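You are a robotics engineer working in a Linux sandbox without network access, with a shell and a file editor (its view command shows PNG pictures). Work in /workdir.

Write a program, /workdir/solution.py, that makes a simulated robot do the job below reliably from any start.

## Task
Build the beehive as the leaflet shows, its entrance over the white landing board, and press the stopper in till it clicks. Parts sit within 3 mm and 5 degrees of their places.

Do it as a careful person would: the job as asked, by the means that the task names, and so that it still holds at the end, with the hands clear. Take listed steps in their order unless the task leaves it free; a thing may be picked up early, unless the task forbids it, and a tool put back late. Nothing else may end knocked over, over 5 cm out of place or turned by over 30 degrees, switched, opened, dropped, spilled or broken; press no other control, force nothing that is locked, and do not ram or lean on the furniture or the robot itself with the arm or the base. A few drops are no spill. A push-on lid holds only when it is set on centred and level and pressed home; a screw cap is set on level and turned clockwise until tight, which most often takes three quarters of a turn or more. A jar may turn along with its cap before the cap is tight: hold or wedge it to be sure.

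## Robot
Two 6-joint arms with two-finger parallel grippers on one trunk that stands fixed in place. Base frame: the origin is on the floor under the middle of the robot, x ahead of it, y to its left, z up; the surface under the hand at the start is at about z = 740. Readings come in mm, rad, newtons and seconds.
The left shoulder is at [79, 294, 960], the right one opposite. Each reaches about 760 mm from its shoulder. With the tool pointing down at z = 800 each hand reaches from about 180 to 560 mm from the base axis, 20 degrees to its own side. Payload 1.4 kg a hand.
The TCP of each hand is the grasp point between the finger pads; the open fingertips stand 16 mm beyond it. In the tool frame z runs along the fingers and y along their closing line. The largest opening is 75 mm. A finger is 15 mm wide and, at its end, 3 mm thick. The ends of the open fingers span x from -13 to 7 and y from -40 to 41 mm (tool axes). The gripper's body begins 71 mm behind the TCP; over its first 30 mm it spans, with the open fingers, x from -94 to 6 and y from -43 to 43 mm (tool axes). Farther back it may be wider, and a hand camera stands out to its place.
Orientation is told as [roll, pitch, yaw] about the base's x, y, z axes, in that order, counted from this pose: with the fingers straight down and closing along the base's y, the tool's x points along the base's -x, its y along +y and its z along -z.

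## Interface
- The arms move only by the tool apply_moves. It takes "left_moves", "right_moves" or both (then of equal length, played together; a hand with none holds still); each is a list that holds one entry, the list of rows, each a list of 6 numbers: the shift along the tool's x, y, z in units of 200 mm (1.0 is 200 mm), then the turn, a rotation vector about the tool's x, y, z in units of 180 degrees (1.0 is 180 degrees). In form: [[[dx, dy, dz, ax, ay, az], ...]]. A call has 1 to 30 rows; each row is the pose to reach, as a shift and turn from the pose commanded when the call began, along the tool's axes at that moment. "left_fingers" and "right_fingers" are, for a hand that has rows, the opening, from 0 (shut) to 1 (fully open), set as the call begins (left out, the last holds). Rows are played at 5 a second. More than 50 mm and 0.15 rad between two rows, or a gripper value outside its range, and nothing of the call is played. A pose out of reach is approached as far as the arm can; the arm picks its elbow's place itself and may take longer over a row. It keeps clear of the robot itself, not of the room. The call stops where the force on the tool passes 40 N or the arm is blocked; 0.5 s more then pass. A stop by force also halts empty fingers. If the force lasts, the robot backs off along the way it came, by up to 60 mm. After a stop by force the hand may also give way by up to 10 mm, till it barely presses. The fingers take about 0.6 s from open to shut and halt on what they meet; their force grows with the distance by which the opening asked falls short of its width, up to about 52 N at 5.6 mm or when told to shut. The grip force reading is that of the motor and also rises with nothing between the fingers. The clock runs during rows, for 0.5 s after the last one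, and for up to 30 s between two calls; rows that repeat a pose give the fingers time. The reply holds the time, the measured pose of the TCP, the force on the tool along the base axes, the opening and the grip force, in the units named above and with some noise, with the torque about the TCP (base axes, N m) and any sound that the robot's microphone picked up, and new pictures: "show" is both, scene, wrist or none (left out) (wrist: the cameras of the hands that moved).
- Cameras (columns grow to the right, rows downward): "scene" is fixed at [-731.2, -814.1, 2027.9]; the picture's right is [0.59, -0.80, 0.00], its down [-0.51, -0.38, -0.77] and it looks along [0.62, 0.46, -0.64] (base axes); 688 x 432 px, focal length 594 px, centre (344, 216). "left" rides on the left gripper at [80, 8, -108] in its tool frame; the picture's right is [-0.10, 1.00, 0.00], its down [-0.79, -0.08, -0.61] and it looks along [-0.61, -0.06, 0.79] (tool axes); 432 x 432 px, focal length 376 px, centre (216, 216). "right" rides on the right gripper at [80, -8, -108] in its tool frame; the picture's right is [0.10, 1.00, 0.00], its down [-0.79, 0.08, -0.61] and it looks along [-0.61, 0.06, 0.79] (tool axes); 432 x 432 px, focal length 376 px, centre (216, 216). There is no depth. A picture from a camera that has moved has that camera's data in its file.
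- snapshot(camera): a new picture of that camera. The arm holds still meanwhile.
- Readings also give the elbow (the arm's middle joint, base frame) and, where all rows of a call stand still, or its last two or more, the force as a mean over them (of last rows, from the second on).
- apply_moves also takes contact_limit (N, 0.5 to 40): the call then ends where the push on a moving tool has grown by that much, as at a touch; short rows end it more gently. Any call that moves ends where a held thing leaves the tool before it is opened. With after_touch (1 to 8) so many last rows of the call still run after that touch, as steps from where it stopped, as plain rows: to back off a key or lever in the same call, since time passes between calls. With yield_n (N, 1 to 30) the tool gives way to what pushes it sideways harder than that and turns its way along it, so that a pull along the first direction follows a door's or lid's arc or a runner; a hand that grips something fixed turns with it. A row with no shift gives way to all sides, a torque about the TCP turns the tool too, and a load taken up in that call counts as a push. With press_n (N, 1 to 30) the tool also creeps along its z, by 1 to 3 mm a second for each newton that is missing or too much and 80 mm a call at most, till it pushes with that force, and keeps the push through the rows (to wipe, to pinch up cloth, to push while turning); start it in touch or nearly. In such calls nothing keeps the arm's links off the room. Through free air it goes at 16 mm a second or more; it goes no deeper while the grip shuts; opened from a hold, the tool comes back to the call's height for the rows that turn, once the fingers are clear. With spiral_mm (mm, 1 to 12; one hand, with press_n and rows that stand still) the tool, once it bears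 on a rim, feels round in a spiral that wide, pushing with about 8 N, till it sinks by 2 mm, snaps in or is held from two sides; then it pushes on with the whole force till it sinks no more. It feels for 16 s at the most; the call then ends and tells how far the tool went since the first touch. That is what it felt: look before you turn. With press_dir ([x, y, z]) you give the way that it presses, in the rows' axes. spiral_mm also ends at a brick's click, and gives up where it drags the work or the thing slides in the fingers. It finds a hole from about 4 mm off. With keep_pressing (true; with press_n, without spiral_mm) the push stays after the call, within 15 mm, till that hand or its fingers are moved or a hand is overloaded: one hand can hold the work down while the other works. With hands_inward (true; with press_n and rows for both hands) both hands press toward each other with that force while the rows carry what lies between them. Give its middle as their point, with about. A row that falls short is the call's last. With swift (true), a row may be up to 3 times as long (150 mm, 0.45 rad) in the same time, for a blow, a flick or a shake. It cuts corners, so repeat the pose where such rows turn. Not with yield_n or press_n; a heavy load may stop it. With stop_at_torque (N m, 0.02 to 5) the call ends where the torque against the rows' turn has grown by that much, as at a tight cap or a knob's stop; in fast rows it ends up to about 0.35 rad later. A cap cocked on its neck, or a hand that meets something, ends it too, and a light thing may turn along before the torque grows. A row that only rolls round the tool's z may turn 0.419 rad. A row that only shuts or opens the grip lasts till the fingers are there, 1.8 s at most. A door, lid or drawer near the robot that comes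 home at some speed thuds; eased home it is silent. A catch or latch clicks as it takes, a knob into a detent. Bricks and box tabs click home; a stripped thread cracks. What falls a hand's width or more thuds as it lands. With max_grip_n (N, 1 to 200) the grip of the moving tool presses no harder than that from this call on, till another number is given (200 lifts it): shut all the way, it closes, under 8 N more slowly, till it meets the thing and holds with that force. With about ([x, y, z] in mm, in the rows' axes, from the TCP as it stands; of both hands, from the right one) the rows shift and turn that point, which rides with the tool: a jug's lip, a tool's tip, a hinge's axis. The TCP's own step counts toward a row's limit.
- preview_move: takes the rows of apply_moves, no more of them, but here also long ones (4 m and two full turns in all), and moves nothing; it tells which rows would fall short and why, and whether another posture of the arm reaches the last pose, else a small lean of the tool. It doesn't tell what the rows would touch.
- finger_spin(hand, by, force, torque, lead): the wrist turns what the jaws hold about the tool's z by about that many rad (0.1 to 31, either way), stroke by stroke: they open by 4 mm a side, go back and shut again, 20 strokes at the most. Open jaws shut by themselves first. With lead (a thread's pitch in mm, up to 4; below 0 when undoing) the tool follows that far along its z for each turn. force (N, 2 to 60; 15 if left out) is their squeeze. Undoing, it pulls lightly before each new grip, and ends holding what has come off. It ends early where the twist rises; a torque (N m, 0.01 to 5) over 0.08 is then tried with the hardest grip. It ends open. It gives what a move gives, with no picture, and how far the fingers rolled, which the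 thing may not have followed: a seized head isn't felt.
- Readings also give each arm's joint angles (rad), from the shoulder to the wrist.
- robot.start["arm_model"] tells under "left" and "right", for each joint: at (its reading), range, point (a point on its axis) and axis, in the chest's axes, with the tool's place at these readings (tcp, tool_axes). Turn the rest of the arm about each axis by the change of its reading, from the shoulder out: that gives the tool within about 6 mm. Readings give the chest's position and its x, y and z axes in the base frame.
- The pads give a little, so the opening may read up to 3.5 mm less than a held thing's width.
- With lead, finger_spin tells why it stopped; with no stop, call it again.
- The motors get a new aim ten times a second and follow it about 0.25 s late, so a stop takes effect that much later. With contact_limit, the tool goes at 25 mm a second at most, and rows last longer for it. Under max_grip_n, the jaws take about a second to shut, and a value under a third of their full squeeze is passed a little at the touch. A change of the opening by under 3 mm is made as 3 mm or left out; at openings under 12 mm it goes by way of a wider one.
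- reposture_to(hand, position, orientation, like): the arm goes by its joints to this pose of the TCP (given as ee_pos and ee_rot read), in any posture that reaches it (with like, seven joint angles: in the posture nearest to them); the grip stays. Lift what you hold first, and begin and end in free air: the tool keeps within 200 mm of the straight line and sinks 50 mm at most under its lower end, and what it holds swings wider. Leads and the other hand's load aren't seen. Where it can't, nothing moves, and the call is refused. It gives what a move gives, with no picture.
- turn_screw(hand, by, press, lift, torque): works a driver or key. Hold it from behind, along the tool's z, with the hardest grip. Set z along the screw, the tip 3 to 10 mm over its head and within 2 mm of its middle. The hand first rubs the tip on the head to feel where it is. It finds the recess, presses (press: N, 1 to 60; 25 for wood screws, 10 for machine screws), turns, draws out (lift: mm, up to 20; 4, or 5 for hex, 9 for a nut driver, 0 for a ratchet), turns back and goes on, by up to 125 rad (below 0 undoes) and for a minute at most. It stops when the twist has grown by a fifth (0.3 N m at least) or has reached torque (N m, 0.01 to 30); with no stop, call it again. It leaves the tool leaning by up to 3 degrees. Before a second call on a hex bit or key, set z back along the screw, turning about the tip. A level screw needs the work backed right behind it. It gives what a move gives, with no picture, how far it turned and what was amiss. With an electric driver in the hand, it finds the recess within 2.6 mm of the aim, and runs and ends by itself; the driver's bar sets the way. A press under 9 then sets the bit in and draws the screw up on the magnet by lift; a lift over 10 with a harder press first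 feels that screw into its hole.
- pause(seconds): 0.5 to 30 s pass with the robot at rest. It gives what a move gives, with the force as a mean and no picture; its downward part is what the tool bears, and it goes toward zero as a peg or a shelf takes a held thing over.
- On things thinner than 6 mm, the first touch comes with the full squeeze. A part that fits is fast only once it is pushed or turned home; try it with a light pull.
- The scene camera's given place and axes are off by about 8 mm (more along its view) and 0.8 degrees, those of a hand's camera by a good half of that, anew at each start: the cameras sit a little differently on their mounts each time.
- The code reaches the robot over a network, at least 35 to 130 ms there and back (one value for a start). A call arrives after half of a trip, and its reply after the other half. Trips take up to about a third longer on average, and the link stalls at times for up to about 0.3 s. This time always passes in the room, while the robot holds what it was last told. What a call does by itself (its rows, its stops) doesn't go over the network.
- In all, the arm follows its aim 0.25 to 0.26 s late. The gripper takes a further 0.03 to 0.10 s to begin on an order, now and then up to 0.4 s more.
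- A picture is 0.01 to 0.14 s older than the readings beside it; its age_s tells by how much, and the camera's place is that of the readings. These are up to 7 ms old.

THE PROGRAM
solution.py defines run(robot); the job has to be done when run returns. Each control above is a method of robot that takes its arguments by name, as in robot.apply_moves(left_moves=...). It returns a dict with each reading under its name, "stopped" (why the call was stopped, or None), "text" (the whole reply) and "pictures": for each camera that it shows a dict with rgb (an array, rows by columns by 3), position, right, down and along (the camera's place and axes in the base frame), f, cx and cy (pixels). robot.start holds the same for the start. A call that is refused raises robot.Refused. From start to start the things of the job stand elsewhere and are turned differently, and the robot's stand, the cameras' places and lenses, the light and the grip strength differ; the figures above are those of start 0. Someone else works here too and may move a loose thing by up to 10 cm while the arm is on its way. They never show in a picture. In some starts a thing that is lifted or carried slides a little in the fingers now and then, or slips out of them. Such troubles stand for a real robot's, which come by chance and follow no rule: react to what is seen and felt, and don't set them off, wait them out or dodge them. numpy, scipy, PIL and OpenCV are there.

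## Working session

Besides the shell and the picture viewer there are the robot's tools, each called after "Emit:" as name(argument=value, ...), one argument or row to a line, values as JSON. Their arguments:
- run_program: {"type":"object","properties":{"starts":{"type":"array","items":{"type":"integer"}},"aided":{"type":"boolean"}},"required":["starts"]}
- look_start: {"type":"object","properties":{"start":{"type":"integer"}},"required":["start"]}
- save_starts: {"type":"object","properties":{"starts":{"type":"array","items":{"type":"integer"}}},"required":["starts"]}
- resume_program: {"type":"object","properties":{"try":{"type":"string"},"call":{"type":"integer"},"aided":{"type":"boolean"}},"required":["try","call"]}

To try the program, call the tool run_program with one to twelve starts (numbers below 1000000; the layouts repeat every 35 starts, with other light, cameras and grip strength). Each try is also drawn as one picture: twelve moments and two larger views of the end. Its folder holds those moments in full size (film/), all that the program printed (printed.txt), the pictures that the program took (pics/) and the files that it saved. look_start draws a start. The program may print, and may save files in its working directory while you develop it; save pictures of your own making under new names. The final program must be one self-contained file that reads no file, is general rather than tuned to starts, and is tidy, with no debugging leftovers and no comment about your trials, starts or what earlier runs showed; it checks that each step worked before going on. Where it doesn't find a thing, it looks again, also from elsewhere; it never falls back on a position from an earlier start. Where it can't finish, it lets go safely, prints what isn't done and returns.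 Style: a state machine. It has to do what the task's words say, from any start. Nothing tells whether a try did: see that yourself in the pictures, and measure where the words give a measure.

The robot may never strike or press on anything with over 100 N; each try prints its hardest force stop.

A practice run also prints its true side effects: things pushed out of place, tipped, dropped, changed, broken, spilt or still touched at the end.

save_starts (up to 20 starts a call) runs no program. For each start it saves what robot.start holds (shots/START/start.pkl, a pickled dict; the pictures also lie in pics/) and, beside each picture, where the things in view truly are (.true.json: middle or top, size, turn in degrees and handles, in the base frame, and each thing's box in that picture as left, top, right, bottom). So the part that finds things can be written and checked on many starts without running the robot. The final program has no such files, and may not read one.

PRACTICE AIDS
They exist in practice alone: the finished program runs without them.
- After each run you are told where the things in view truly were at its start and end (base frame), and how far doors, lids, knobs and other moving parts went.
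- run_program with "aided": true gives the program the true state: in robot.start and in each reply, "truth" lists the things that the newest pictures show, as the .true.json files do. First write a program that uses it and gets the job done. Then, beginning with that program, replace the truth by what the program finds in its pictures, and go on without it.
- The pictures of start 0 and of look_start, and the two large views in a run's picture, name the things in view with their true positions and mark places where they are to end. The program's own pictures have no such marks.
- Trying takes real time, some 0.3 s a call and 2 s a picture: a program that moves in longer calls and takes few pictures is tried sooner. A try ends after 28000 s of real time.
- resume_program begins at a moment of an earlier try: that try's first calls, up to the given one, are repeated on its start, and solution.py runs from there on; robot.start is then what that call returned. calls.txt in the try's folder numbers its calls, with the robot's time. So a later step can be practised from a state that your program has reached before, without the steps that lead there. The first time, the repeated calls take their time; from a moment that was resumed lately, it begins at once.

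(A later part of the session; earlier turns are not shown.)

```bash
cd /workdir/dev; cat src/g_planner.py
```

```text
# ---------------------------------------------------------------- planning

TILTS = rad(np.array([-24, -16, -8, 0, 7, 14, 18, 22, 28, 35, 42, 48, 54]))
HOVER = 55.0
OPEN_GAP, RELEASE_GAP = 18.0, 9.0
TRAVEL_ROOM = 28.0
LEG_COST = 3.0
PULLS = (100, 70, 40)
# How high the hive stands by the time that its last parts are due.
LATE_HEIGHTS = {CUP: 168, ROOF: 168, STOPPER: 200}
# Paths to try: how far each rises, how far it draws in on the way, and how it swerves in polar terms.
DETOURS = (list(itertools.product((-400, 0, 25, 50, 80, 120, 160, 210, 260), (0, 70, 140, -70), [np.zeros(6)]))
           + list(itertools.product((50, 160), [0], np.kron([[1], [-1]], np.diag([0.15, 50, 50, 0.4, 0.4, 0.7])))))
LOOKOUTS = np.array(sorted([(reach * np.cos(angle), reach * np.sin(angle), rise) for reach in (50, 100, 150, 200, 250)
                            for angle in rad(np.arange(0, 360, 30)) for rise in (15, -45, -100)], key=norm))
STAGING_SPOTS = np.array([(x, y, TABLE) for x in range(230, 610, 25) for y in range(-400, 620, 25)], float)


@dataclass
class Grips:
    """Ways to hold a part: the tool's poses in its frame, its widths there, and what speaks against each."""
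    poses: np.ndarray
    widths: np.ndarray
    penalties: np.ndarray


def grips_at(holds):
    """The grips at some holds, with the fingers in every tilt."""
    grips = []
    for (place, bearing, width, penalty), tilt in itertools.product(holds, TILTS):
        ahead = PAD[Z] * np.sin(tilt) - PAD[X] * np.cos(tilt)
        drop = 16 * np.cos(tilt) + max(7 * np.sin(tilt), -5 * np.sin(tilt))
        grips.append((shift(place) @ turn(Z, bearing) @ tool_pose([-ahead, 0, drop], 0, tilt), width,
                      penalty + (tilt / rad(28)) ** 2))
    return Grips(*map(np.array, zip(*grips)))


def grips_round(kind):
    """The grips from all round the middle of a part that has toppled."""
    poses = [shift(kind.core) @ tool_pose(np.zeros(3), np.pi / 2, tilt) @ shift([0, 0, -11])
             for tilt in rad(np.arange(0, 360, 6))]
    return Grips(np.array(poses), np.full(len(poses), kind.holds[0][2]), np.zeros(len(poses)))


def upward(tool):
    """The way in which open fingers come free of what they stand round."""
    return unit(np.cross(np.cross(tool[..., :3, Y], AXES[Z]), tool[..., :3, Y]))


@dataclass
class Leg:
    """One carry of a part: to its seat, or else to a free place on the table."""
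    arm: Arm
    grip: np.ndarray        # the tool's pose in the part's frame
    width: float            # the part's width between the fingers
    base: Thing             # the part that takes it, or WORLD
    place: np.ndarray       # its pose in that frame
    choice: tuple           # the numbers of the arm and of the grip

    def goal(self):
        return self.place if self.base is WORLD else self.base.pose @ self.place

    def way(self, kind):
        """The direction in which a part enters its place."""
        return -AXES[Z] if self.base is WORLD else self.goal()[:3, :3] @ kind.entry


class Planner:
    """Chooses arms, grips, viewpoints and paths that keep clear of everything known."""

    def __init__(self, scene):
        self.scene = scene

    def obstacles(self, but=None):
        return [(TRUNK, np.eye(4))] + [(thing.shape, thing.pose) for thing in self.scene.things
                                       if thing is not but and thing.pose[Z, 3] > 0]

    def clearance(self, arm, joints, opening, obstacles, load=None):
        """The free room round an arm, its hand and its load in each of many postures."""
        frames = chain(arm.parent.pose, joints)
        hand = hand_points(min(opening, FULL_OPENING))
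        # The robot keeps clear of itself by its own readings.
        as_read = carry(chain(arm.root, arm.to_motors(joints))[-1], hand[:, :3])
        own = TRUNK.distance(as_read.reshape(-1, 3)).reshape(as_read.shape[:2]).min(1) - 9
        if load is not None:
            hand = np.vstack([hand, np.pad(carry(load.local, load.shape.points[::2]), ((0, 0), (0, 1)))])
        centres, radii = arm_spheres(frames)
        points = np.concatenate([centres[:, 3:], carry(frames[-1], hand[:, :3])], 1)
        radii = np.r_[radii[3:], hand[:, 3]]
        room = np.minimum(points[..., Z] - TABLE, 100 + radii)
        for shape, pose in obstacles:
            corners = carry(pose, cuboid(*shape.bounds()))
            near = np.all((points > corners.min(0) - 80) & (points < corners.max(0) + 80), axis=-1)
            if near.any():
                room[near] = np.minimum(room[near], shape.distance(carry(inv(pose), points[near])))
        return np.minimum((room - radii).min(1), own)

    def strain(self, arm, tools, opening, obstacles):
        """The cost of tool poses for an arm. The first axis runs along each one's way out."""
        joints = arm.solve(tools)
        margin = arm.margin(joints).min(0)
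        fits = margin > 0.06
        room = np.full(margin.shape, -np.inf)
        if fits.any():
            room[fits] = self.clearance(arm, joints[:, fits].reshape(-1, 6), opening,
                                        obstacles).reshape(len(tools), -1).min(0)
        eyes = (tools[0] @ arm.camera.local)[:, :3, 3]
        blind = TRUNK.distance(0.65 * eyes + 0.35 * tools[0, :, :3, 3]) < 12
        cost = (2 * np.maximum(1 - margin / 0.3, 0) ** 2 + 0.05 * joints[0, :, 5] ** 2 + 0.3 * joints[0, :, 4] ** 2
                + 1.5 * blind + np.where(room > 0, np.maximum(3.5 - room, 0) / 4, 6 - room))
        return np.where(room > -2.5, cost, np.inf)

    def site(self, thing, pose, spins, grips, gap, way_in=None, foreseen=()):
        """For each arm and grip, the cost of having a part at a pose, and the best of its spins there."""
        tools = pose @ spins[:, None] @ grips.poses
        ways = [height * upward(tools) for height in (0, HOVER / 2, HOVER)]
        ways += [] if way_in is None else [ways[0] + way_in, ways[0] + way_in + (0, 0, 30)]
        ways, slant = shift(np.array(ways)) @ tools, abs(tools[..., Z, Y])
        usable = (tools[..., Z, Z] < -0.55) & (slant < slant.min() + 0.3)
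        obstacles = self.obstacles(thing) + [(thing.shape, pose), *foreseen]
        costs = np.full((2,) + usable.shape, np.inf)
        for (hand, arm), width in itertools.product(enumerate(self.scene.arms), set(grips.widths)):
            these = usable & (grips.widths == width)
            if these.any():
                costs[hand][these] = self.strain(arm, ways[:, these], width + gap, obstacles)
        costs += grips.penalties / 2 + 10 * slant ** 2
        return costs.min(1), spins[costs.argmin(1)]

    def staging_poses(self, thing, stances, count):
        """Poses on the table, well apart from one another, where a part could be put down."""
        room = np.min([shape.distance(carry(inv(pose), STAGING_SPOTS + (0, 0, 12)))
                       for shape, pose in self.obstacles(thing)], axis=0) - thing.shape.radius()
        room -= 30 * (norm(STAGING_SPOTS - self.scene.floor.pose[:3, 3], axis=1) < 150 + thing.shape.radius())
        merit = np.where(room > 18, np.minimum(room, 60) - abs(STAGING_SPOTS[:, Y]) / 4, -np.inf)
        merit[np.argmin(norm(STAGING_SPOTS - thing.pose[:3, 3], axis=1) - 3 * np.minimum(room, 20))] += 200
        merit[room.argmax()] = max(merit[room.argmax()], -200)
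        spots = []
        while len(spots) < count and np.isfinite(merit.max()):
            spots.append(STAGING_SPOTS[merit.argmax()])
            merit[norm(STAGING_SPOTS - spots[-1], axis=1) < 60] = -np.inf
        yaws = np.arange(0, 2 * np.pi / max(thing.kind.turns, 1), rad(30))
        return [shift(spot) @ turn(Z, yaw) @ thing.kind.stance(stance) for spot in spots for stance in stances
                for yaw in (yaws if thing.kind.turns or stance else yaws[:1])]

    def first_leg(self, thing, base, seat, tried):
        """The first carry on the cheapest way of a part to its seat, or None if there is no way."""
        kind, goal, toppled = thing.kind, base.pose @ seat, thing.toppled()
        grips, spins = grips_round(kind) if toppled else grips_at(kind.holds), thing.spins()
        way_in = -(kind.depth + 8) * goal[:3, :3] @ kind.entry
        sites = [self.site(thing, thing.pose, spins, grips, OPEN_GAP),
                 self.site(thing, goal, spins, grips, RELEASE_GAP, way_in)]
        for hand, grip in tried:
            apart = np.arange(len(grips.poses)) - grip
            sites[0][0][hand] += 0.5 + 1.2 * np.exp(-(apart / 3) ** 2)
            sites[0][0][hand, (apart == 0) & (tried.count((hand, grip)) > 3)] = np.inf
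        if np.isinf(sites[0][0]).all():
            return None
        places, rest = [thing.pose, seat], [np.inf, np.inf if toppled else 0.0]
        if (sites[0][0] + sites[1][0]).min() + rest[1] > LEG_COST + 0.5:
            for place in self.staging_poses(thing, kind.rests + kind.leans if toppled else (0,), 4 if toppled else 11):
                turned = lean(place) > 0.01 and not kind.turns
                sites.append(self.site(thing, place, spins[::12] if turned else spins, grips, OPEN_GAP))
                places.append(place)
                rest.append(LEG_COST + 10 * lean(place) if toppled and lean(place) < 0.5 else np.inf)
        sites[1][0][:] *= 1.5
        costs, rest = np.array([cost for cost, _ in sites]), np.array(rest)
        legs = np.array([(cost + costs).min((1, 2)) for cost in costs]) + LEG_COST
        for _ in range(2):
            rest = np.minimum(rest, (legs + rest).min(1))
        stop = 1 + int((legs[0] + rest)[1:].argmin())
        DEBUG and print('  plan cost %.1f' % (legs[0, stop] + rest[stop]), end=' ')
        if not np.isfinite(legs[0, stop] + rest[stop]):
            return None
        return self.leg(grips, sites[0], sites[stop], base if stop == 1 else WORLD, places[stop])

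    def leg(self, grips, start, end, base, place):
        """The carry from one site to another with the arm and grip that suit both best."""
        hand, grip = np.unravel_index((start[0] + end[0]).argmin(), start[0].shape)
        here, there = start[1][hand, grip], end[1][hand, grip]
        return Leg(self.scene.arms[hand], here @ grips.poses[grip], grips.widths[grip], base,
                   place @ there @ inv(here), (hand, grip))

    def clearing(self, thing):
        """A carry that takes a part from where the grown hive would shut it in, or None if there is no need."""
        grips, spins = grips_at(thing.kind.holds), thing.spins()
        hive = [(Shape().box((-72, -72, 0), (72, 72, LATE_HEIGHTS[thing.kind])), self.scene.floor.pose)]
        now, later = (self.site(thing, thing.pose, spins, grips, OPEN_GAP, foreseen=more) for more in ((), hive))
        if later[0].min() <= now[0].min() + LEG_COST:
            return None
        choices = [(self.site(thing, place, spins, grips, OPEN_GAP, foreseen=hive), place)
                   for place in self.staging_poses(thing, (0,), 11)]
        site, place = min(choices, key=lambda choice: (now[0] + choice[0][0]).min() + choice[0][0].min())
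        return self.leg(grips, now, site, WORLD, place) if np.isfinite(now[0] + site[0]).any() else None

    def allows(self, leg):
        """Whether the held part can reach the leg's goal as it now lies in the fingers."""
        arm, part = leg.arm, leg.arm.load
        backs = np.outer([0, -part.kind.depth - 4], leg.way(part.kind))
        joints = arm.solve(shift(backs) @ leg.goal() @ inv(part.local))
        room = self.clearance(arm, joints, arm.opening, self.obstacles(part))
        DEBUG and print('  allows margin %.2f room %.1f' % (arm.margin(joints).min(), room.min()))
        return arm.margin(joints).min() > 0.025 and room.min() > -5

    @staticmethod
    def rise_to_see(arm, tool):
        """How far a loaded hand has to rise from a pose for its camera to see the load past the trunk."""
        for rise in range(0, 40, 4):
            pose = lift(rise) @ tool
            points = carry(pose @ arm.load.local, arm.load.shape.points)
            if TRUNK.hides((pose @ arm.camera.local)[:3, 3], points, -2).mean() < 0.15:
                break
        return rise

    def parking(self, leg, tried):
        """A leg that puts the held part down wherever it can as it now lies in the fingers."""
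        part, hand = leg.arm.load, self.scene.arms.index(leg.arm)
        grips = Grips(inv(part.local)[None], np.array([leg.width]), np.zeros(1))
        choices = []
        for place in self.staging_poses(part, part.kind.rests, 12):
            costs, spins = self.site(part, place, part.spins(), grips, OPEN_GAP)
            cost = (min(costs[hand, 0], 50) + norm(place[:2, 3] - part.pose[:2, 3]) / 300 + 3 * lean(place)
                    + sum(norm(place[:3, 3] - other) < 30 for other in tried))
            choices.append((cost, place @ spins[hand, 0]))
        return Leg(leg.arm, grips.poses[0], leg.width, WORLD, min(choices, key=lambda choice: choice[0])[1], leg.choice)

    def pusher(self, spot, way, force):
        """An arm and the pose in which its shut fingertips touch a spot, fit to push it one way."""
        tools = np.array([tool_pose(spot, bearing, tilt) @ shift(-SHUT_TIP)
                          for tilt in TILTS for bearing in rad(np.arange(0, 360, 15))])
        reach = ((carry(tools, cuboid((-5, -2, 16), (7, 2, 16))) - spot) @ way).max(1)
        tools = shift(-reach[:, None] * way) @ tools
        ways = shift(np.array([-4 * way, -15 * way, -15 * way + (0, 0, 30)]))
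        choices = []
        for arm in self.scene.arms:
            for tool, cost in zip(tools, self.strain(arm, ways[:, None] @ tools, 0, self.obstacles())):
                give = arm.give(arm.solve(tool), force * way)
                choices.append((cost + 6 * norm(give) + 3 * lean(tool @ DOWN) ** 2, arm, tool))
        cost, arm, tool = min(choices, key=lambda choice: choice[0])
        return (arm, tool) if np.isfinite(cost) else (None, None)

    def puller(self, thing):
        """An arm and the first and last pose of a pull, with its shut fingertips behind a part's first wall."""
        points, obstacles = carry(thing.pose, thing.shape.points), self.obstacles(thing)
        middle = np.r_[points[:, :2].mean(0), carry(thing.pose, np.vstack(thing.shape.hulls))[:, Z].max() - 2]
        arm = min(self.scene.arms, key=lambda arm: norm(arm.root[:3, 3] - middle))
        bearing = np.arctan2(*(middle - arm.root[:3, 3])[1::-1])
        outward = turn(Z, bearing)[:3, X]
        ray = middle + np.outer(np.arange(-110, 110), outward)
        inside = thing.shape.distance(carry(inv(thing.pose), ray)) < 0
        walls, choices = ray[:-1][inside[:-1] & ~inside[1:]], [(np.inf, None)]
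        tilts, rolls = (grid.ravel() for grid in np.meshgrid(rad(np.arange(0, 76, 2)), rad([0, -45, 45, -85, 85])))
        # The steeper the fingers stand, the deeper they can reach down behind the wall.
        dips = np.outer(np.cos(tilts) ** 4, 7 * outward - 9 * AXES[Z])
        for wall, beyond, length, aside in itertools.product(walls[:1], (4, 0, -4, -8, -12), PULLS, rad([0, -25, 25])):
            pull = -length * turn(Z, bearing + aside)[:3, X]
            swept = np.vstack([points + pull / 2, points + 1.15 * pull])
            if min(shape.distance(carry(inv(pose), swept)).min() for shape, pose in obstacles) > 10:
                ways = np.array([tool_pose(wall + beyond * outward + dips + share * (pull - (0, 0, 3)), bearing,
                                           tilts * (1 - share * length / 250)) @ turn(Z, rolls) @ shift(-SHUT_TIP)
                                 for share in (0, 0.5, 1)])
                costs = self.strain(arm, np.vstack([ways, lift(30) @ ways]), 0, obstacles) + 4 * ways[0, :, Z, Z]
                choices.append((costs.min() + abs(aside) - length / 15 - beyond / 3, ways[::2, costs.argmin()]))
        cost, tools = min(choices, key=lambda choice: choice[0])
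        DEBUG and tools is not None and print('  puller cost %.1f tilt %.0f' % (cost, np.degrees(lean(tools[0] @ DOWN))), arm.solve(tools[0]) * 57.3, (tools @ shift(SHUT_TIP))[:, :3, 3] - middle)
        return (arm, tools) if np.isfinite(cost) else (None, None)

    def path(self, arm, goal, opening):
        """Joint angles from where an arm stands to a goal (up, across and down), and whether that way is free."""
        ends = to_polar(np.array([arm.joints, goal]))
        obstacles, best = self.obstacles(arm.load), (-np.inf, None, False)
        for rise, pull, swerve in DETOURS:
            if best[2] and swerve.any():
                break
            high = ends.copy()
            high[:, 2] = np.maximum(ends[:, 2], min(ends[:, 2].max() + rise, 330))
            reach = np.sqrt(np.maximum(512 ** 2 - high[:, 2] ** 2, 0))
            high[:, 1] = np.where(high[:, 2] > ends[:, 2], np.minimum(ends[:, 1], reach), ends[:, 1])
            corners = np.array([ends[0], high[0], high.mean(0) - (0, pull, 0, 0, 0, 0), high[1], ends[1]])
            corners[1:-1] += swerve
            lengths = norm(np.diff(corners, axis=0) * (450, 1, 1, 250, 250, 120), axis=1) + 1e-6
            along = np.linspace(0, lengths.sum(), int(lengths.sum() / 14) + 3)
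            polar = np.array([np.interp(along, np.r_[0, np.cumsum(lengths)], column) for column in corners.T]).T
            joints = arm.within_limits(from_polar(polar))
            room = self.clearance(arm, joints, opening, obstacles, arm.load)
            needed = np.minimum(np.minimum(room[0] + np.maximum(0.4 * along - 10, -1),
                                           room[-1] + np.maximum(0.4 * along[::-1] - 10, -1)), TRAVEL_ROOM)
            merit = np.minimum(room - needed, 0).min() - 0.002 * lengths.sum()
            if merit > best[0]:
                best = (merit, joints, np.all(room > np.minimum(needed, 0) - 2))
                DEBUG and setattr(self, 'room', room.min())
            if np.all(room >= needed):
                break
        DEBUG and best[0] < -5 and self.room < 10 and print('  tight path %.1f room %.1f' % (best[0], self.room), best[2])
        return best[1:]

    def viewpoint(self, target, distance, merit=None, tried=()):
        """An arm and its joint angles that bring a place into the free upper part of its picture."""
        choices = []
        for arm in self.scene.arms:
            ahead = carry(arm.camera.local, distance * unit(np.array([[0, -0.2, 1]])))[0]
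            tools = np.array([tool_pose(target, bearing, tilt) @ shift(-ahead) for tilt in rad([-20, -5, 10, 25, 40])
                              for bearing in rad(np.arange(0, 360, 15))])
            joints = arm.solve(tools)
            tools, joints = tools[arm.margin(joints) > 0.08], joints[arm.margin(joints) > 0.08]
            rooms = self.clearance(arm, joints, FULL_OPENING, self.obstacles()) if len(joints) else []
            for tool, posture, room in zip(tools, joints, rooms):
                eye = (tool @ arm.camera.local)[:3, 3]
                hidden = sum(shape.hides(carry(inv(pose), eye[None])[0], carry(inv(pose), target[None]), -5)[0]
                             for shape, pose in self.obstacles() if shape.distance(carry(inv(pose), target[None])) > 8)
                cost = (0.3 * norm(posture - arm.joints) + lean(tool @ DOWN) + max(25 - room, 0) / 5 + 3 * hidden
                        + sum(2 * np.exp(-norm(eye - other) / 60) for other in tried) - (merit(eye) if merit else 0))
                if room > 8:
                    choices.append((cost, arm, posture))
        return min(choices, key=lambda choice: choice[0])[1:] if choices else (None, None)

    def lookout(self, view, tool):
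        """The pose nearest to a given one from which a loaded hand's camera sees enough of the hive."""
        arm, load = view.arm, view.arm.load
        tools = shift(LOOKOUTS) @ tool
        joints = arm.solve(tools)
        free = (arm.margin(joints) > 0.08) & (self.clearance(arm, joints, arm.opening, self.obstacles(load), load) > 14)
        for pose in [tool, *tools[free]]:
            back = inv(pose @ arm.camera.local)
            placed = [(thing.shape, back @ thing.pose) for thing in self.scene.large if thing.seated]
            others = [(load.shape, back @ pose @ load.local), (TRUNK, back)]
            for k, (shape, seen) in enumerate(placed):
                points = view.outline(shape, seen, others + placed[:k] + placed[k + 1:])[0]
                if len(points) > 30 and (len(points) / len(view.outline(shape, seen)[0])
                                         > 0.04 + least_share(carry(seen, points)[:, Z].mean(), True)):
                    return pose
        return tool
```

```bash
cd /workdir; grep -n "" runs/042_start24/out.txt | sed -n 1,62p | cut -c1-170; echo ------; grep -n "" runs/042_start59/out.txt | sed -n 28,62p | cut -c1-170; echo; grep -n "" runs/041_start24/out.txt | sed -n 28,70p | cut -c1-170; sed -n 1,12p dev/t_seq.py; sed -n 1,15p dev/t_look.py
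```

```text
1:SURVEY #0 t=0 
2:CHOOSE #16 t=25 
3:CLEAR #16 t=25 
4:CHOOSE #16 t=25 
5:CLEAR #16 t=25 
6:  clearing left to [330.   0.]
7:APPROACH #16 t=25 feeder cup
8:  seen SEEN [-0.5  1.2 -0.  -0.   0.   0.1]
9:  seen SEEN [-0.5  1.  -0.  -0.   0.  -0. ]
10:GRASP #23 t=63 
11:  off grip SEEN [-2.1  3.   0.4 -0.2 -0.1  0.1]
12:  in hand SEEN 26.1 [ 0.3 -0.1 -0.1  0.2  1.1  0.5]
13:CARRY #25 t=66 
14:ALIGN #26 t=70 
15:  align  S None [ 1.  -2.4  4.4  0.2 -0.4  0. ] +- [2.  2.1 0.4] 
16:INSERT #28 t=74 
17:RELEASE #29 t=76 
18:CHOOSE #32 t=81 
19:CLEAR #32 t=81 
20:CHOOSE #32 t=81 
21:CLEAR #32 t=81 
22:CHOOSE #32 t=81 
23:EXAMINE #32 t=81 
24:CHOOSE #35 t=90 
25:EXAMINE #35 t=90 
26:CHOOSE #38 t=97 
27:  plan cost 3.7 left tilt 7 hold 3 to seat
28:APPROACH #38 t=97 yellow nest box
29:  seen SEEN [-0.3  0.   0.  -0.   0.   0. ]
30:  seen SEEN [-0.5  0.1  0.  -0.   0.   0. ]
31:GRASP #43 t=108 
32:  off grip SEEN [-0.1 -0.9 -1.4  0.4  0.   0.1]
33:  in hand SEEN 19.8 [-0.   0.1 -0.1 -0.2  0.   0. ]
34:CARRY #45 t=112 
35:  carried True [-25.  -43.3  15. ] SEEN ['S'] [ 0.1 -0.  -0.   0.  -0.  -0. ]
36:  allows margin 0.46 room 28.3
37:ALIGN #47 t=119 
38:  align  S S [-0.5  1.  13.   0.2 -0.3  0.1] +- [0.5 0.2 0.6] | true [-2.  1. 12.] yaw 0 tilt 0
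39:  allows margin 0.47 room 27.8
40:INSERT #49 t=123 
41:  mouth [-1.7  2.9 11.   0.5  0.4 -0.1] | true [-3.  2. 10.] yaw 0 tilt 1
42:ALIGN #50 t=127 
43:  align  S S [-0.2 -0.5 14.1  0.1 -0.1  0.3] +- [0.4 0.2 0.6] | true [-1. -1. 12.] yaw 1 tilt 0
44:  allows margin 0.47 room 27.5
45:INSERT #52 t=131 
46:  mouth [ 0.6  0.6  1.9 -0.  -0.3  0.1] | true [0. 0. 0.] yaw 0 tilt 0
47:  home [ 0.8  0.5  1.6 -0.1 -0.   0.1] | true [0. 0. 0.] yaw 0 tilt 0
48:RELEASE #54 t=137 
49:CHECK #57 t=142 
50:  check ['S'] [ 0.6  0.6  2.2  0.1 -0.1  0.2] | true [0. 0. 0.] yaw 0 tilt 0
51:142 s: the yellow nest box is in its place.
52:CHOOSE #57 t=142 
53:  plan cost 7.5 right tilt 0 hold 1 to [255. -76.]
54:APPROACH #57 t=142 entrance spout
55:  seen SEEN [-0.1  0.2 -0.   0.   0.  -0.2]
56:  seen SEEN [-0.1  0.3 -0.   0.   0.  -0.4]
57:GRASP #64 t=163 
58:  off grip SEEN [ 0.3 -0.7  0.7  0.3  0.1 -0.3]
59:  in hand SEEN 25.4 [-0.6 -0.   0.1  0.2 -0.3  0.3]
60:CARRY #66 t=166 
61:ALIGN #67 t=171 
62:  align  S None [-0.3  1.7  6.7  0.4  0.3 -0.1] +- [1.6 1.7 0.7] 
------
28:  seen SEEN [-0.1 -0.1  0.  -0.  -0.  -0. ]
29:GRASP #38 t=105 
30:  off grip SEEN [-0.4 -1.6 -1.7  0.3  0.   0.3]
31:  in hand SEEN 19.8 [ 0.1 -0.  -0.2 -0.2 -0.1 -0.1]
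32:CARRY #40 t=108 
33:  carried True [-25.  -43.3  15. ] SEEN ['S'] [ 0. -0.  0.  0. -0.  0.]
34:  allows margin 0.49 room 24.8
35:ALIGN #42 t=116 
36:  align  S S [ 1.   1.  14.8  0.4 -0.1  0.4] +- [0.4 0.2 0.6] | true [ 0.  1. 13.] yaw 0 tilt 0
37:  allows margin 0.49 room 24.7
38:INSERT #44 t=120 
39:  mouth [ 0.7  1.1  1.7  0.  -0.3  0.1] | true [0. 0. 1.] yaw 0 tilt 0
40:  home [ 0.3  0.2  0.8  0.1 -0.1  0.1] | true [0. 0. 0.] yaw 0 tilt 0
41:RELEASE #46 t=126 
42:CHECK #49 t=132 
43:  check ['S'] [ 0.2  0.9  1.3  0.4 -0.   0.1] | true [0. 0. 0.] yaw 0 tilt 0
44:132 s: the yellow nest box is in its place.
45:CHOOSE #49 t=132 
46:  plan cost 7.5 right tilt 0 hold 1 to [ 230.  -151.1]
47:APPROACH #49 t=132 entrance spout
48:  seen SEEN [ 0.1 -0.3 -0.  -0.   0.  -0. ]
49:  seen SEEN [ 0.1 -0.3 -0.  -0.   0.  -0.2]
50:GRASP #56 t=152 
51:  off grip SEEN [-0.1 -0.5 -0.1  0.1 -0.2 -0.1]
52:  in hand SEEN 25.5 [ 0.3  0.1 -0.3  0.2 -0.5  0.3]
53:CARRY #58 t=156 
54:ALIGN #59 t=161 
55:  align  S None [ 0.2 -1.2  6.6 -0.   0.1  0.2] +- [2.1 2.2 0.8] 
56:INSERT #61 t=165 
57:RELEASE #62 t=168 
58:   ELSEWHERE call 64 entrance spout [808.0, -740.0, 22.0] 169.0 95 was [[232.0, -153.0, 751.0]]
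59:   NOTE call 64 heard: thud, thud
60:   ELSEWHERE call 65 entrance spout [758.0, -731.0, 12.0] -132.0 180 was [[808.0, -740.0, 22.0]]
61:Traceback (most recent call last):
62:  File "solution.py", line 2312, in run

28:APPROACH #37 t=96 yellow nest box
29:  seen SEEN [-0.3 -0.1  0.  -0.  -0.  -0. ]
30:  seen SEEN [-0.4 -0.   0.  -0.  -0.  -0. ]
31:GRASP #42 t=107 
32:  off grip SEEN [ 0.9 -0.5 -1.1 -0.1 -0.2  0.1]
33:  in hand SEEN 19.8 [-0.9 -0.  -0.6 -0.3  0.1  0.1]
34:CARRY #44 t=111 
35:  carried True [-25.  -43.3  15. ] SEEN ['S'] [-0.2  0.2  0.  -0.  -0.  -0.1]
36:  allows margin 0.51 room 23.7
37:ALIGN #46 t=118 
38:  align  S S [-0.3 -1.  13.2  0.4 -0.1  0.2] +- [0.4 0.2 0.5] | true [-1. -1. 11.] yaw 0 tilt 0
39:  allows margin 0.51 room 23.5
40:INSERT #48 t=122 
41:  mouth [-2.3  4.5 11.5  0.8  0.8 -0.4] | true [-4.  2. 10.] yaw 0 tilt 1
42:ALIGN #49 t=126 
43:  align  S S [-0.4 -0.6 13.6 -0.1  0.   0.2] +- [0.4 0.2 0.5] | true [-2. -1. 12.] yaw 0 tilt 0
44:  allows margin 0.51 room 23.3
45:INSERT #51 t=130 
46:  mouth [-1.8  3.5 10.9  0.8  0.8 -0.1] | true [-3.  3. 10.] yaw 0 tilt 2
47:ALIGN #52 t=134 
48:  align  S S [-0.9  1.8 15.7  0.1  0.2 -0. ] +- [0.4 0.2 0.5] | true [-2.  1. 13.] yaw 0 tilt 1
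49:  allows margin 0.51 room 23.3
50:INSERT #54 t=138 
51:  mouth [ 1.3  0.3  8.   0.1  0.2 -0.1] | true [1. 0. 3.] yaw 0 tilt 2
52:ALIGN #55 t=142 
53:  align  S S [ 0.4  0.7 11.4  0.2  1.4 -0.2] +- [0.5 0.2 0.6] | true [ 0.  0. 10.] yaw 0 tilt 2
54:  align  S S [ 0.1  2.1 12.8  0.1 -0.  -0.1] +- [0.5 0.2 0.6] | true [-1.  2. 11.] yaw 0 tilt 0
55:  allows margin 0.44 room 27.7
56:INSERT #58 t=148 
57:  mouth [-1.7  4.5 10.9  0.6  0.5 -0.4] | true [-3.  3. 10.] yaw 0 tilt 1
58:ALIGN #59 t=152 
59:  align  S S [ 0.3 -0.6 11.3 -0.1 -0.  -0. ] +- [0.4 0.2 0.5] | true [-1. -1.  9.] yaw 0 tilt 0
60:  allows margin 0.44 room 27.6
61:INSERT #61 t=156 
62:  mouth [ 1.3  1.7  2.3 -0.  -0.  -0.1] | true [0. 0. 0.] yaw 0 tilt 0
63:  home [ 0.8  0.1  1.6 -0.2  0.  -0. ] | true [0. 0. 0.] yaw 0 tilt 0
64:RELEASE #63 t=162 
65:CHECK #66 t=167 
66:  check ['S'] [ 0.9  0.4  1.5 -0.1 -0.1  0.1] | true [0. 0. 0.] yaw 0 tilt 0
67:167 s: the yellow nest box is in its place.
68:CHOOSE #66 t=167 
69:  plan cost 7.5 right tilt 0 hold 1 to [255. -76.]
70:APPROACH #66 t=167 entrance spout
"""t_seq.py RUN side from to name..."""
from env import *
run,side,a,b,*names=sys.argv[1:]
L=load(run)
for i in range(int(a),int(b)+1):
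    n,k,r=L[i]
    if not isinstance(r,dict): print(i,r); continue
    print(i,r['clock'],n[:5],len(k.get(side+'_moves',[[]])[0]),r[side+'_ee_pos'],r[side+'_ee_rot'],r[side+'_grip_width'],r[side+'_ft_force'],r.get('heard') or '',' | '.join('%s %s y%d t%d'%(t['name'].split()[-2 if 'box' in t['name'] else -1],[int(c) for c in t['centre']],t['yaw'],t['tilt']) for t in r.get('truth') or [] if any(m in t['name'] for m in names)))
"""t_look.py RUN call... [-z zoom] [-c x,y,size] [-d]: replay looks and draw"""
from env import *
import env,argparse
p=argparse.ArgumentParser();p.add_argument('run');p.add_argument('calls',type=int,nargs='+');p.add_argument('-z',type=float,default=1.4);p.add_argument('-c',default='0,0,432');p.add_argument('-d',action='store_true');p.add_argument('-n',type=int,default=3);p.add_argument('-r',action='store_true')
A=p.parse_args();x,y,w=map(int,A.c.split(','));ims=[];labs=[];env.DEBUG=2*A.d
for i in A.calls:
    i=max(j for k,j in rundata(A.run)[1] if k=='look' and j<=i)
    b,arm,a=snapshot(A.run,'look',i);v=View(arm);ver=b.scene.observe(arm,*a).verdicts;b.scene.mask_hands(v)
    print(i,{t.kind.name.split()[-2 if 'box' in t.kind.name else -1]:s.name for t,s in ver.items() if s.name!='HIDDEN'})
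    im=draw(v,[] if A.r else [(t.shape,v.before(t.pose)) for t in b.scene.known()],z=A.z,mask=not A.r);z=A.z
    ims.append(im[int(y*z):int(y*z)+int(w*z),int(x*z):int(x*z)+int(w*z)]);labs.append(str(i))
mont(ims,min(A.n,len(ims)),'m',labs)
```

```bash
cd /workdir/dev; python3 t_seq.py 042_start24 right 66 73 spout | cut -c1-220; echo; python3 t_seq.py 042_start59 right 58 65 spout | cut -c1-220; echo; python3 t_seq.py 041_start24 right 74 84 spout | cut -c1-220; cat src/d_arm.py
```

```text
66 166.1 apply 5 [311.5, -168.6, 798.7] [0.059, -0.023, -0.422] 25.4 [-0.8, -0.8, -3.6]  spout [303, -170, 788] y69 t1
67 171.2 apply 22 [248.9, -56.7, 803.6] [-0.005, -0.068, 1.52] 25.4 [-0.8, -2.3, -0.6]  spout [259, -78, 794] y180 t0
68 172.6 apply 4 [246.4, -57.7, 770.6] [-0.007, -0.063, 1.522] 25.4 [0.9, -0.7, 2.2]  spout [257, -80, 761] y180 t0
69 174.9 apply 9 [246.6, -56.3, 770.0] [-0.009, -0.059, 1.524] 25.4 [2.5, 2.2, -1.8]  spout [257, -78, 760] y180 t1
70 177.7 apply 10 [246.2, -55.6, 762.9] [-0.002, -0.07, 1.52] 25.4 [-2.6, -0.6, 1.0]  spout [256, -77, 753] y-180 t0
71 179.1 apply 4 [246.0, -54.5, 763.6] [-0.003, -0.07, 1.522] 25.4 [1.8, 2.1, -0.8]  spout [256, -76, 754] y-180 t0
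72 180.8 apply 5 [246.1, -54.8, 763.5] [-0.003, -0.07, 1.522] 35.3 [1.7, 0.2, -1.0]  spout [254, -76, 753] y-180 t11
73 182.6 apply 6 [247.5, -55.3, 818.9] [-0.002, -0.068, 1.52] 35.3 [0.2, 0.5, -2.6] thud spout [125, -151, 59] y-58 t90

58 155.7 apply 5 [312.4, -168.7, 798.1] [0.054, -0.031, -0.421] 25.5 [-0.6, -0.3, -2.7]  spout [303, -170, 788] y69 t0
59 160.9 apply 22 [222.3, -132.3, 799.7] [-0.012, -0.052, 1.517] 25.5 [3.3, 4.4, -4.0]  spout [232, -155, 791] y179 t2
60 162.3 apply 4 [221.1, -130.6, 768.8] [-0.012, -0.058, 1.529] 25.5 [0.9, -0.7, 2.1]  spout [232, -154, 761] y-180 t1
61 164.7 apply 9 [221.9, -130.3, 767.8] [-0.012, -0.056, 1.527] 25.5 [-1.2, -1.0, -1.3]  spout [232, -153, 760] y-180 t1
62 167.5 apply 10 [221.8, -130.9, 759.5] [-0.007, -0.057, 1.527] 25.5 [-0.7, -1.4, 0.7]  spout [232, -153, 751] y-180 t1
63 168.9 apply 4 [222.0, -131.2, 759.9] [-0.007, -0.054, 1.527] 25.5 [-0.6, 0.3, -1.3]  spout [232, -153, 752] y-180 t1
64 170.8 apply 5 [221.7, -130.8, 759.9] [-0.009, -0.054, 1.529] 35.3 [0.0, -1.1, -1.1] thud, thud spout [808, -740, 22] y169 t95
65 172.4 apply 5 [223.1, -130.8, 816.2] [-0.009, -0.054, 1.529] 35.3 [-0.1, 0.8, -2.8]  spout [758, -731, 12] y-132 t180

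74 190.3 apply 5 [310.1, -169.6, 763.4] [0.059, -0.018, -0.429] 25.4 [-0.7, 1.0, -0.1]  spout [301, -171, 753] y68 t0
75 191.8 apply 5 [311.1, -169.3, 799.1] [0.061, -0.019, -0.428] 25.4 [0.5, -0.1, -2.0]  spout [303, -171, 788] y68 t0
76 197.0 apply 22 [248.0, -52.9, 803.2] [-0.004, -0.071, 1.517] 25.4 [-2.5, -4.4, 1.3]  spout [259, -74, 793] y179 t0
77 198.4 apply 4 [245.8, -54.0, 770.7] [0.0, -0.07, 1.522] 25.4 [0.6, -0.3, 1.9]  spout [257, -77, 761] y180 t0
78 200.7 apply 9 [245.8, -53.0, 769.3] [0.0, -0.065, 1.518] 25.4 [-1.4, -4.0, 0.9]  spout [257, -74, 759] y180 t0
79 203.5 apply 10 [246.9, -52.3, 762.6] [0.0, -0.065, 1.525] 25.4 [0.0, -1.0, 1.7]  spout [257, -74, 753] y180 t1
80 204.8 apply 4 [247.8, -52.4, 763.4] [0.0, -0.065, 1.522] 25.4 [-0.2, -0.3, -0.6]  spout [258, -73, 754] y180 t1
81 206.4 apply 5 [247.7, -52.4, 763.4] [0.0, -0.065, 1.522] 35.3 [-0.8, -0.9, -0.8]  spout [258, -73, 753] y180 t0
82 208.2 apply 6 [250.3, -51.8, 819.3] [0.0, -0.063, 1.52] 35.3 [-0.5, 0.8, -2.5]  spout [258, -73, 753] y180 t0
83 211.7 apply 13 [225.5, -432.7, 988.7] [-0.01, 0.026, 0.007] 35.3 [4.5, -1.0, 0.7]  spout [258, -73, 753] y180 t0
84 212.4 apply 1 [225.7, -432.0, 988.6] [-0.009, 0.028, 0.007] 35.3 [-0.7, 0.5, -1.0]  spout [258, -73, 753] y180 t0
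# ---------------------------------------------------------------- arms

FULL_OPENING = 75.0
STAND_SAG, STAND_SPREAD = -0.008, [20, 4, 6, 0.006, 0.006, 0]
OFFSET_SPREAD = [0.008, 0.006, 0.008, 0.05, 0.028, 0.035]
FLEX, FLEX_SPREAD = [0, 0.0005, 0.0035, 0.018, 0.04, 0], [0, 0.0008, 0.0015, 0.005, 0.03, 0]
PLAY_SPREAD = [0.0015, 0.0012, 0.001, 0.001, 0.001, 0.002]
DRIFT_SPREAD = [0.0012, 0.001, 0.0015, 0.0025, 0.0025, 0.0025]
STIFFNESS = np.array([80, 80, 80, 10, 10, 10]) * 1e3
FRICTION = np.array([0.005, 0.004, 0.011, 0.010, 0.009, 0.008])
FRICTION_PER_LOAD = np.array([0, 0.001, 0, 0, 0, 0])
SLACK = np.array([0, -0.003, -0.003, -0.001, 0, 0])
SWAY = np.array([1, 1, -1, 1, 1, -1])
ROW_SHIFT, ROW_TURN, MOST_ROWS = 44.0, 0.135, 28


def camera_pose(shot):
    pose = shift(shot["position"])
    pose[:3, :3] = Rotation.from_matrix(np.c_[shot["right"], shot["down"], shot["along"]]).as_matrix()
    return pose


class Arm:
    """One arm: where it truly is, and how to move its soft, sticking joints exactly."""

    def __init__(self, robot, side, belief):
        self.robot, self.side, self.belief = robot, side, belief
        self.hand = 1 if side == "left" else -1
        self.root = shift([60, 300 * self.hand, 960])
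        self.parent = Body(belief, None, self.root @ turn(Y, STAND_SAG), STAND_SPREAD)
        self.errors = np.outer([0, 1, 0, 0], FLEX)
        self.slot = belief.enrol(self, OFFSET_SPREAD + FLEX_SPREAD + PLAY_SPREAD + DRIFT_SPREAD)
        self.motors = None
        self.sense = np.zeros(6)
        self.slack = SLACK.copy()
        self.load = None
        self.clicked = False
        self.read(robot.start)
        self.aim = self.motors.copy()
        self.command = chain(self.root, self.aim)[-1]
        mount = inv(self.command) @ camera_pose(robot.start["pictures"][side])
        self.camera = Body(belief, self, mount, [4, 4, 4.5, 0.007, 0.007, 0.007])
        belief.absorb(WORLD, self, self.command, np.diag([1 / 9, 1 / 36, 1 / 9, 0, 0, 0]), np.zeros(6))

    def read(self, reply):
        """Take the joint angles from a reply, sharpened by its reading of the tool's pose."""
        angle, flip = reply[self.side + "_joint angles"], -self.hand
        motors = np.array([flip * angle[0], angle[1], angle[3] - np.pi / 2, angle[4] - np.pi / 2,
                           -flip * (angle[5] - np.pi / 2), -flip * angle[6]])
        tool = shift(reply[self.side + "_ee_pos"])
        tool[:3, :3] = Rotation.from_euler("xyz", reply[self.side + "_ee_rot"]).as_matrix() @ DOWN[:3, :3]
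        frames = chain(self.root, motors)
        weight = np.array([0.006] * 3 + [1.0] * 3)
        slope = weight[:, None] * adjoint(inv(frames[-1])) @ joint_twists(frames)
        motors += np.linalg.solve(slope.T @ slope + np.eye(6), slope.T @ (weight * as_step(inv(frames[-1]) @ tool)))
        self.reply, self.opening = reply, max(reply[self.side + "_grip_width"], 0.0)
        self.clicked |= any(sound in str(reply.get("heard")) for sound in ("click", "snap"))
        self.arrive(motors)

    def arrive(self, motors):
        if self.motors is not None:
            kept = np.exp(-0.03 - norm(motors - self.motors) / 0.8)
            self.errors[3] *= kept
            self.belief.fade(slice(self.slot.stop - 6, self.slot.stop), kept, DRIFT_SPREAD)
        self.motors = motors
        self.causes = np.array([np.ones(6), self.torques(motors), self.sense, np.ones(6)])
        self.nudge(np.zeros(24))

    def nudge(self, step):
        self.errors += step.reshape(4, 6)
        self.joints = self.motors + (self.errors * self.causes).sum(0)
        self.frames = chain(self.parent.pose, self.joints)
        self.pose = self.frames[-1]

    def twists(self):
        return (joint_twists(self.frames)[:, None] * self.causes).reshape(6, 24)

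    def to_motors(self, joints):
        """The readings at which the joints truly have these angles."""
        offset, flex, play, drift = self.errors
        return joints - offset - flex * self.torques(joints) - play * self.sense - drift

    def solve(self, tool):
        return solve_joints(self.parent.pose, tool)

    def margin(self, joints):
        return np.minimum(joint_margin(joints), joint_margin(joints - self.errors[0]))

    def within_limits(self, joints):
        return np.clip(joints, JOINT_LOW + 0.025 + self.errors[0], JOINT_HIGH - 0.025 + self.errors[0])

    def payload(self):
        if self.load is None:
            return ()
        return ((6, self.load.kind.mass, self.load.shape.middle(self.load.local)),)

    def torques(self, joints):
        return gravity_torques(joints, LINK_MASSES + self.payload())

    def friction(self, motors):
        return FRICTION + FRICTION_PER_LOAD * np.abs(self.torques(motors))

    def lead(self, motors):
        """How far the aims have to lie off for the soft joints to rest at these angles."""
        return self.slack - 1e3 * gravity_torques(motors, self.payload()) / STIFFNESS

    def effort(self, aims):
        """The steps between aims, as shares of the longest row."""
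        poses = chain(self.root, aims)[-1]
        steps = as_step(inv(poses[:-1]) @ poses[1:])
        return np.maximum(norm(steps[:, :3], axis=1) / ROW_SHIFT, norm(steps[:, 3:], axis=1) / ROW_TURN)

    def play(self, aims, opening=None, show=False, **options):
        """Send joint aims, one row each. Tells whether they were played to the end."""
        corners = np.vstack([self.aim, aims])
        pieces = np.ceil(self.effort(corners) - 0.07).clip(1).astype(int)
        poses = chain(self.root, np.vstack([np.linspace(a, b, count + 1)[1:]
                                            for a, b, count in zip(corners, corners[1:], pieces)]))[-1]
        if opening is not None:
            options[self.side + "_fingers"] = float(np.clip(opening / FULL_OPENING, 0, 1))
        while len(poses):
            rows = as_step(inv(self.command) @ poses[:MOST_ROWS]) / np.repeat([200, np.pi], 3)
            count = int(np.argmax(np.r_[norm(rows[:, 3:], axis=1) > 0.8, True]))
            options[self.side + "_moves"] = [rows[:count].tolist()]
            try:
                self.read(self.robot.apply_moves(show="wrist" if show and count == len(poses) else "none", **options))
            except self.robot.Refused:
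                self.aim = solve_joints(self.root, self.command)
                return False
            self.command, poses = poses[count - 1], poses[count:]
            if self.reply["stopped"] or "out of reach" in self.reply["text"]:
                self.resume()
                return False
        self.aim = aims[-1]
        return True

    def resume(self):
        """After a call that was cut short, the command lies about where the arm stands."""
        self.aim, self.sense, self.slack = self.motors.copy(), np.zeros(6), SLACK.copy()
        self.command = chain(self.root, self.aim)[-1]

    def follow(self, path, pace=1.0, **options):
        """Move along a close-spaced path of true joint angles, leading each joint by its friction."""
        motors = self.to_motors(np.asarray(path))
        senses = []
        for step in np.diff(motors, axis=0, prepend=[self.motors]):
            self.sense = np.clip(self.sense + step / 0.003, -1, 1)
            senses.append(self.sense)
        aims = np.vstack([self.aim, motors + self.lead(motors) + self.friction(motors) * senses])
        clock = np.r_[0, np.cumsum(self.effort(aims) / pace + 1e-6)]
        speed = np.minimum(np.arange(1, int(clock[-1]) + 3) / 2, 1)
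        speed = np.minimum(speed, speed[::-1])
        times = np.cumsum(speed) / speed.sum() * clock[-1]
        return self.play(np.array([np.interp(times, clock, aim) for aim in aims.T]).T, **options)

    def give(self, joints, force):
        """How far the aims have to lie off for the fingertips to push with a force."""
        frames = chain(self.root, joints)
        twists = joint_twists(frames)
        return force @ (twists[:3] + np.cross(twists[3:].T, (frames[-1] @ shift(PAD))[:3, 3]).T) / STIFFNESS

    def sway(self, path, strengths, pushes=np.zeros(3), **options):
        """Follow a short path, pushing with given forces, each joint rocked so that none sticks."""
        motors = self.to_motors(np.asarray(path))
        motors = motors + self.give(self.joints, pushes)
        rocking = np.outer(np.asarray(strengths) * (-1) ** np.arange(len(strengths)), SWAY) * self.friction(motors)
        self.sense = np.zeros(6)
        return self.play(motors + self.lead(motors) + rocking, **options)

    def settle(self, joints, **options):
        """Come to rest exactly at true joint angles close by."""
        done = self.sway([joints] * 9, [2.0, 2.0, 1.7, 1.5, 1.3, 1.1, 0.9, 0.6, 0], **options)
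        if done:
            miss = np.clip(self.to_motors(joints) - self.motors, -0.025, 0.025)
            self.slack += 0.8 * miss - 0.55 * np.clip(miss, -0.6 * FRICTION, 0.6 * FRICTION)
        return done

    def rest(self):
        """Aim where the arm stands, so that a stop of the other arm leaves its command as it is."""
        self.play([self.motors])

    def set_fingers(self, opening, **options):
        return self.play([self.aim] * 5, opening=opening, **options)
```

```bash
cd /workdir/dev; sed -n 140,255p src/b_models.py; ls ../runs/042_start24 ../runs/042_start24/pics | head -30; tail -12 ../runs/042_start24/calls.txt | cut -c1-250
```

```text
    def stance(self, degrees, axis=0.0):
        """Its pose on the level of the origin, with its middle over it, when tipped about a level axis."""
        pose = turn(Z, axis) @ turn(X, rad(degrees)) @ turn(Z, -axis) @ shift(-self.shape.middle())
        return lift(self.shape.points[:, Z].min() - carry(pose, self.shape.points)[:, Z].min()) @ pose


def both_ways(place, bearing, width, penalty=0.0):
    return [(place, bearing, width, penalty), (place, bearing + np.pi, width, penalty)]


FLOOR = Kind("hive floor", "dark",
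             pegged(Shape().box((-83.8, -83.8, 0.3), (83.8, 83.8, 27.7)), 27.7)
             .box((-30.1, -114.3, 16), (30.1, -83.8, 25.8), False),
             spots=peg_spots(28) + [np.array([(0, -102, 25), (-55, -108, 25), (55, -108, 25)])])
NEST = Kind("yellow nest box", "yellow",
            hive_box(50).box((-50.15, -49.9, 34.2), (-43.2, 49.9, 41.2), False)
            .box((43.2, -49.9, 34.2), (50.15, 49.9, 41.2), False)
            .ring((0, -69.85, 24.5), 7.5, Y).ring((0, -50.15, 24.5), 7.5, Y),
            spots=peg_spots(50) + hole_spots(-70) + hole_spots(-50), depth=9, mass=0.29,
            holds=both_ways((0, 60, 24), 0, 20) + both_ways((0, -60, 24), 0, 20, 0.3))
BROOD = Kind("green brood box", "green", hive_box(50), turns=2, spots=peg_spots(50), depth=9, mass=0.29,
             holds=both_ways((0, 60, 24), 0, 20) + both_ways((60, 0, 24), np.pi / 2, 20))
HONEY = Kind("blue honey box", "blue",
             hive_box(36).box((-50.15, -37.9, 0.4), (50.15, 37.9, 5.3), False)
             .rod((-24, 0, 5.3), 18.8, 6.5, painted=False).ring((-24, 0, 11.8), 18.8).ring((-24, 0, 11.8), 14.85)
             .rod((24, 0, 5.3), 18.8, 6.5, painted=False).ring((24, 0, 11.8), 18.8).ring((24, 0, 11.8), 14.85),
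             turns=2, spots=peg_spots(36), depth=9, mass=0.23,
             holds=both_ways((0, 60, 10), 0, 20) + both_ways((60, 0, 15), np.pi / 2, 20, 0.3))
ROOF = Kind("red hive roof", "red",
            Shape().box((-75.8, -75.8, 0.4), (75.8, 75.8, 17.9)).ring((0, 0, 17.8), 8.3)
            .box((-54.85, -59.5, 17.9), (-37.5, 59.5, 35.5)).box((37.5, -59.5, 17.9), (54.85, 59.5, 35.5)),
            turns=2, depth=9, mass=0.27,
            holds=both_ways((46, 0, 20), np.pi / 2, 18))
DIVIDER = Kind("brood divider", "pale",
               Shape().box((-48.7, -48.7, 0.3), (48.7, 48.7, 6)).box((-6.75, -31.4, 6), (6.75, 31.4, 23.7))
               .ring((-26, 0, 6), 13.9).ring((26, 0, 6), 13.9),
               turns=2, depth=8, mass=0.04,
               holds=[((0, 0, 8.5), np.pi / 2, 14, 0), ((0, 0, 8.5), 0, 63, 2.5)])
SPOUT = Kind("entrance spout", "brown",
             Shape().box((-12.8, -19.7, 0.4), (12.8, -0.3, 25.5)).ring((0, -19.7, 13), 4, Y)
             .rod((0, -0.3, 13), 6.9, 17.9, Y).ring((0, 17.6, 13), 6.8, Y),
             depth=18, entry=(0, 1, 0), back=(0, -20, 17), core=(0, -10, 13), rests=(0, 90), leans=(12, 25),
             holds=(both_ways((0, -11, 5), np.pi / 2, 26) + [((0, -20, 10), np.pi / 2, 26, 0.4)]
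                    + both_ways((0, -1, 4), 0, 38, 1.5)))
CUP = Kind("feeder cup", "orange",
           Shape().rod((0, 0, 0.3), 13.95, 26.4).ring((0, 0, 0.3), 13.9).ring((0, 0, 26.7), 14).ring((0, 0, 26.7), 11),
           turns=0, depth=6.5, core=(0, 0, 13.5), rests=(0, 90, 180), leans=(12, 25, 105, 120),
           holds=[((0, 0, 9.5), 0, 28, 0)])
STOPPER = Kind("vent stopper", "pale",
               Shape().rod((0, 0, 11.1), 13, 14.8).rod((0, 0, 0.1), 7.6, 11)
               .ring((0, 0, 25.9), 12.9).ring((0, 0, 11.1), 12.9).ring((0, 0, 0.1), 6.8),
               turns=0, depth=11, back=(0, 0, 26), core=(0, 0, 18.5), rests=(0, 60, 90, 180),
               leans=(8, 15, 105, 120),
               holds=[((0, 0, 13.5), 0, 26, 0)])
HOLDER = Kind("stopper holder", "dark", Shape().box((-24, -24, 0), (24, 24, 16)).ring((0, 0, 16), 9.2), turns=4)
JAR = Kind("honey jar", "orange",
           Shape().rod((0, 0, 4), 29.5, 86).ring((0, 0, 4), 28).ring((0, 0, 80), 30).ring((0, 0, 90), 30), turns=0)
LEAFLET = Kind("leaflet", "white", Shape().box((-210, 0, 0), (210, 20, 297)))
LEAFLET_LEAN = rad(27)

# The leaflet's order: each part, the part that takes it, and its seat in that part's frame.
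ASSEMBLY = ((NEST, FLOOR, (0, 0, 28)), (SPOUT, NEST, (0, -70, 11.7)), (DIVIDER, NEST, (0, 0, 41.5)),
            (BROOD, NEST, (0, 0, 50)), (HONEY, BROOD, (0, 0, 50)), (CUP, HONEY, (-24, 0, 5.4)),
            (CUP, HONEY, (24, 0, 5.4)), (ROOF, HONEY, (0, 0, 36)), (STOPPER, ROOF, (0, 0, 7)))

# The robot's own base plate, trunk and shoulders.
TRUNK = (Shape().box((-50, -440, 770), (163, 440, 859)).box((-60, -60, 770), (60, 60, 1500))
         .rod((70, 300, 845), 56, 185).rod((70, -300, 845), 56, 185))

# Cuts through a finger: height along the tool, front, back, thickness.
FINGER = ((16, -5, 7, 2), (-10, -27, 7, 6.3), (-32, -50, 7, 15.5), (-52, -92, 7, 23), (-61, -94, 7, 23))
CAMERA_CORNERS = ((87, -96), (101, -114), (72, -137), (58, -119))
PAD = np.array([-1.0, 0.0, 8.0])
SHUT_TIP = np.array([1.0, 0.0, 16.0])
FINGERTIP = np.array([5.0, 2.2, 14.4])


def finger_solids(opening, side):
    cuts = [np.array([(x, side * (opening / 2 + y), z) for x in (front, back) for y in (0, thick)])
            for z, front, back, thick in FINGER]
    return [np.vstack(pair) for pair in zip(cuts, cuts[1:])]


def hand_solids(opening):
    """Convex pieces of the gripper in the tool frame: fingers, then carriers and rail."""
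    half = max(opening / 2 + 23, 36)
    return (finger_solids(opening, -1) + finger_solids(opening, 1)
            + [cuboid((-94, -half, -71), (7, half, -61)), cuboid((-94, -43, -101), (7, 43, -71))])


# Balls round the gripper's motor, the camera and its stick: centre in the tool frame, radius.
HAND_BALLS = np.array([(-44, 0, -112, 36), (-44, 0, -145, 36), (80, 0, -116, 18), (45, 0, -128, 17), (10, 0, -130, 20)])


def arm_spheres(frames):
    """Centres and radii of balls that cover an arm from its shoulder to the back of its hand."""
    places = [frame[..., None, :3, 3] for frame in frames]
    balls = [(places[1] + np.linspace(0, 1, 6)[:, None] * (places[2] - places[1]), 48),
             (carry(frames[2], np.linspace((55, 0, 60), LINKS[2], 5)), 42), (places[4], 42)]
    return (np.concatenate([centres for centres, _ in balls] + [carry(frames[6], HAND_BALLS[:, :3])], -2),
            np.concatenate([np.full(centres.shape[-2], radius) for centres, radius in balls] + [HAND_BALLS[:, 3]]))


def hand_points(opening):
    """Points over the gripper in the tool frame, with the room to keep round each."""
    cuts, points = np.array(FINGER[::-1], float), []
    for z in (16, 10, 3, -4, -12, -21, -32, -46, -61):
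        front, back, thick = (np.interp(z, cuts[:, 0], cuts[:, k]) for k in (1, 2, 3))
        points += [(x, side * (opening / 2 + y), z, 1 + max(-z, 0) / 12)
                   for x in np.linspace(front, back, 2 + int((back - front) / 20))
                   for y in (0, thick) for side in (-1, 1)]
    half = max(opening / 2 + 23, 43)
    points += [(x, y, z, 7) for x in np.linspace(-94, 7, 5) for y in np.linspace(-half, half, 5) for z in (-71, -98)]
    points += [(x, y, z, 4) for x, z in CAMERA_CORNERS for y in (-20, 0, 20)]
    return np.array(points)
../runs/042_start24:
calls.txt
film
film.png
log.pkl
out.txt
pics
printed.txt
snaps.pkl
solution.py

../runs/042_start24/pics:
000_left.json
000_left.png
000_right.json
000_right.png
000_scene.json
000_scene.png
003_right.json
003_right.png
004_right.json
004_right.png
006_right.json
006_right.png
007_right.json
007_right.png
008_right.json
008_right.png
010_right.json
010_right.png
62 158.9 s apply_moves
63 160.3 s apply_moves
64 162.7 s apply_moves
65 164.5 s apply_moves
66 166.1 s apply_moves
67 171.2 s apply_moves
68 172.6 s apply_moves
69 174.9 s apply_moves
70 177.7 s apply_moves
71 179.1 s apply_moves
72 180.8 s apply_moves
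73 182.6 s apply_moves
```

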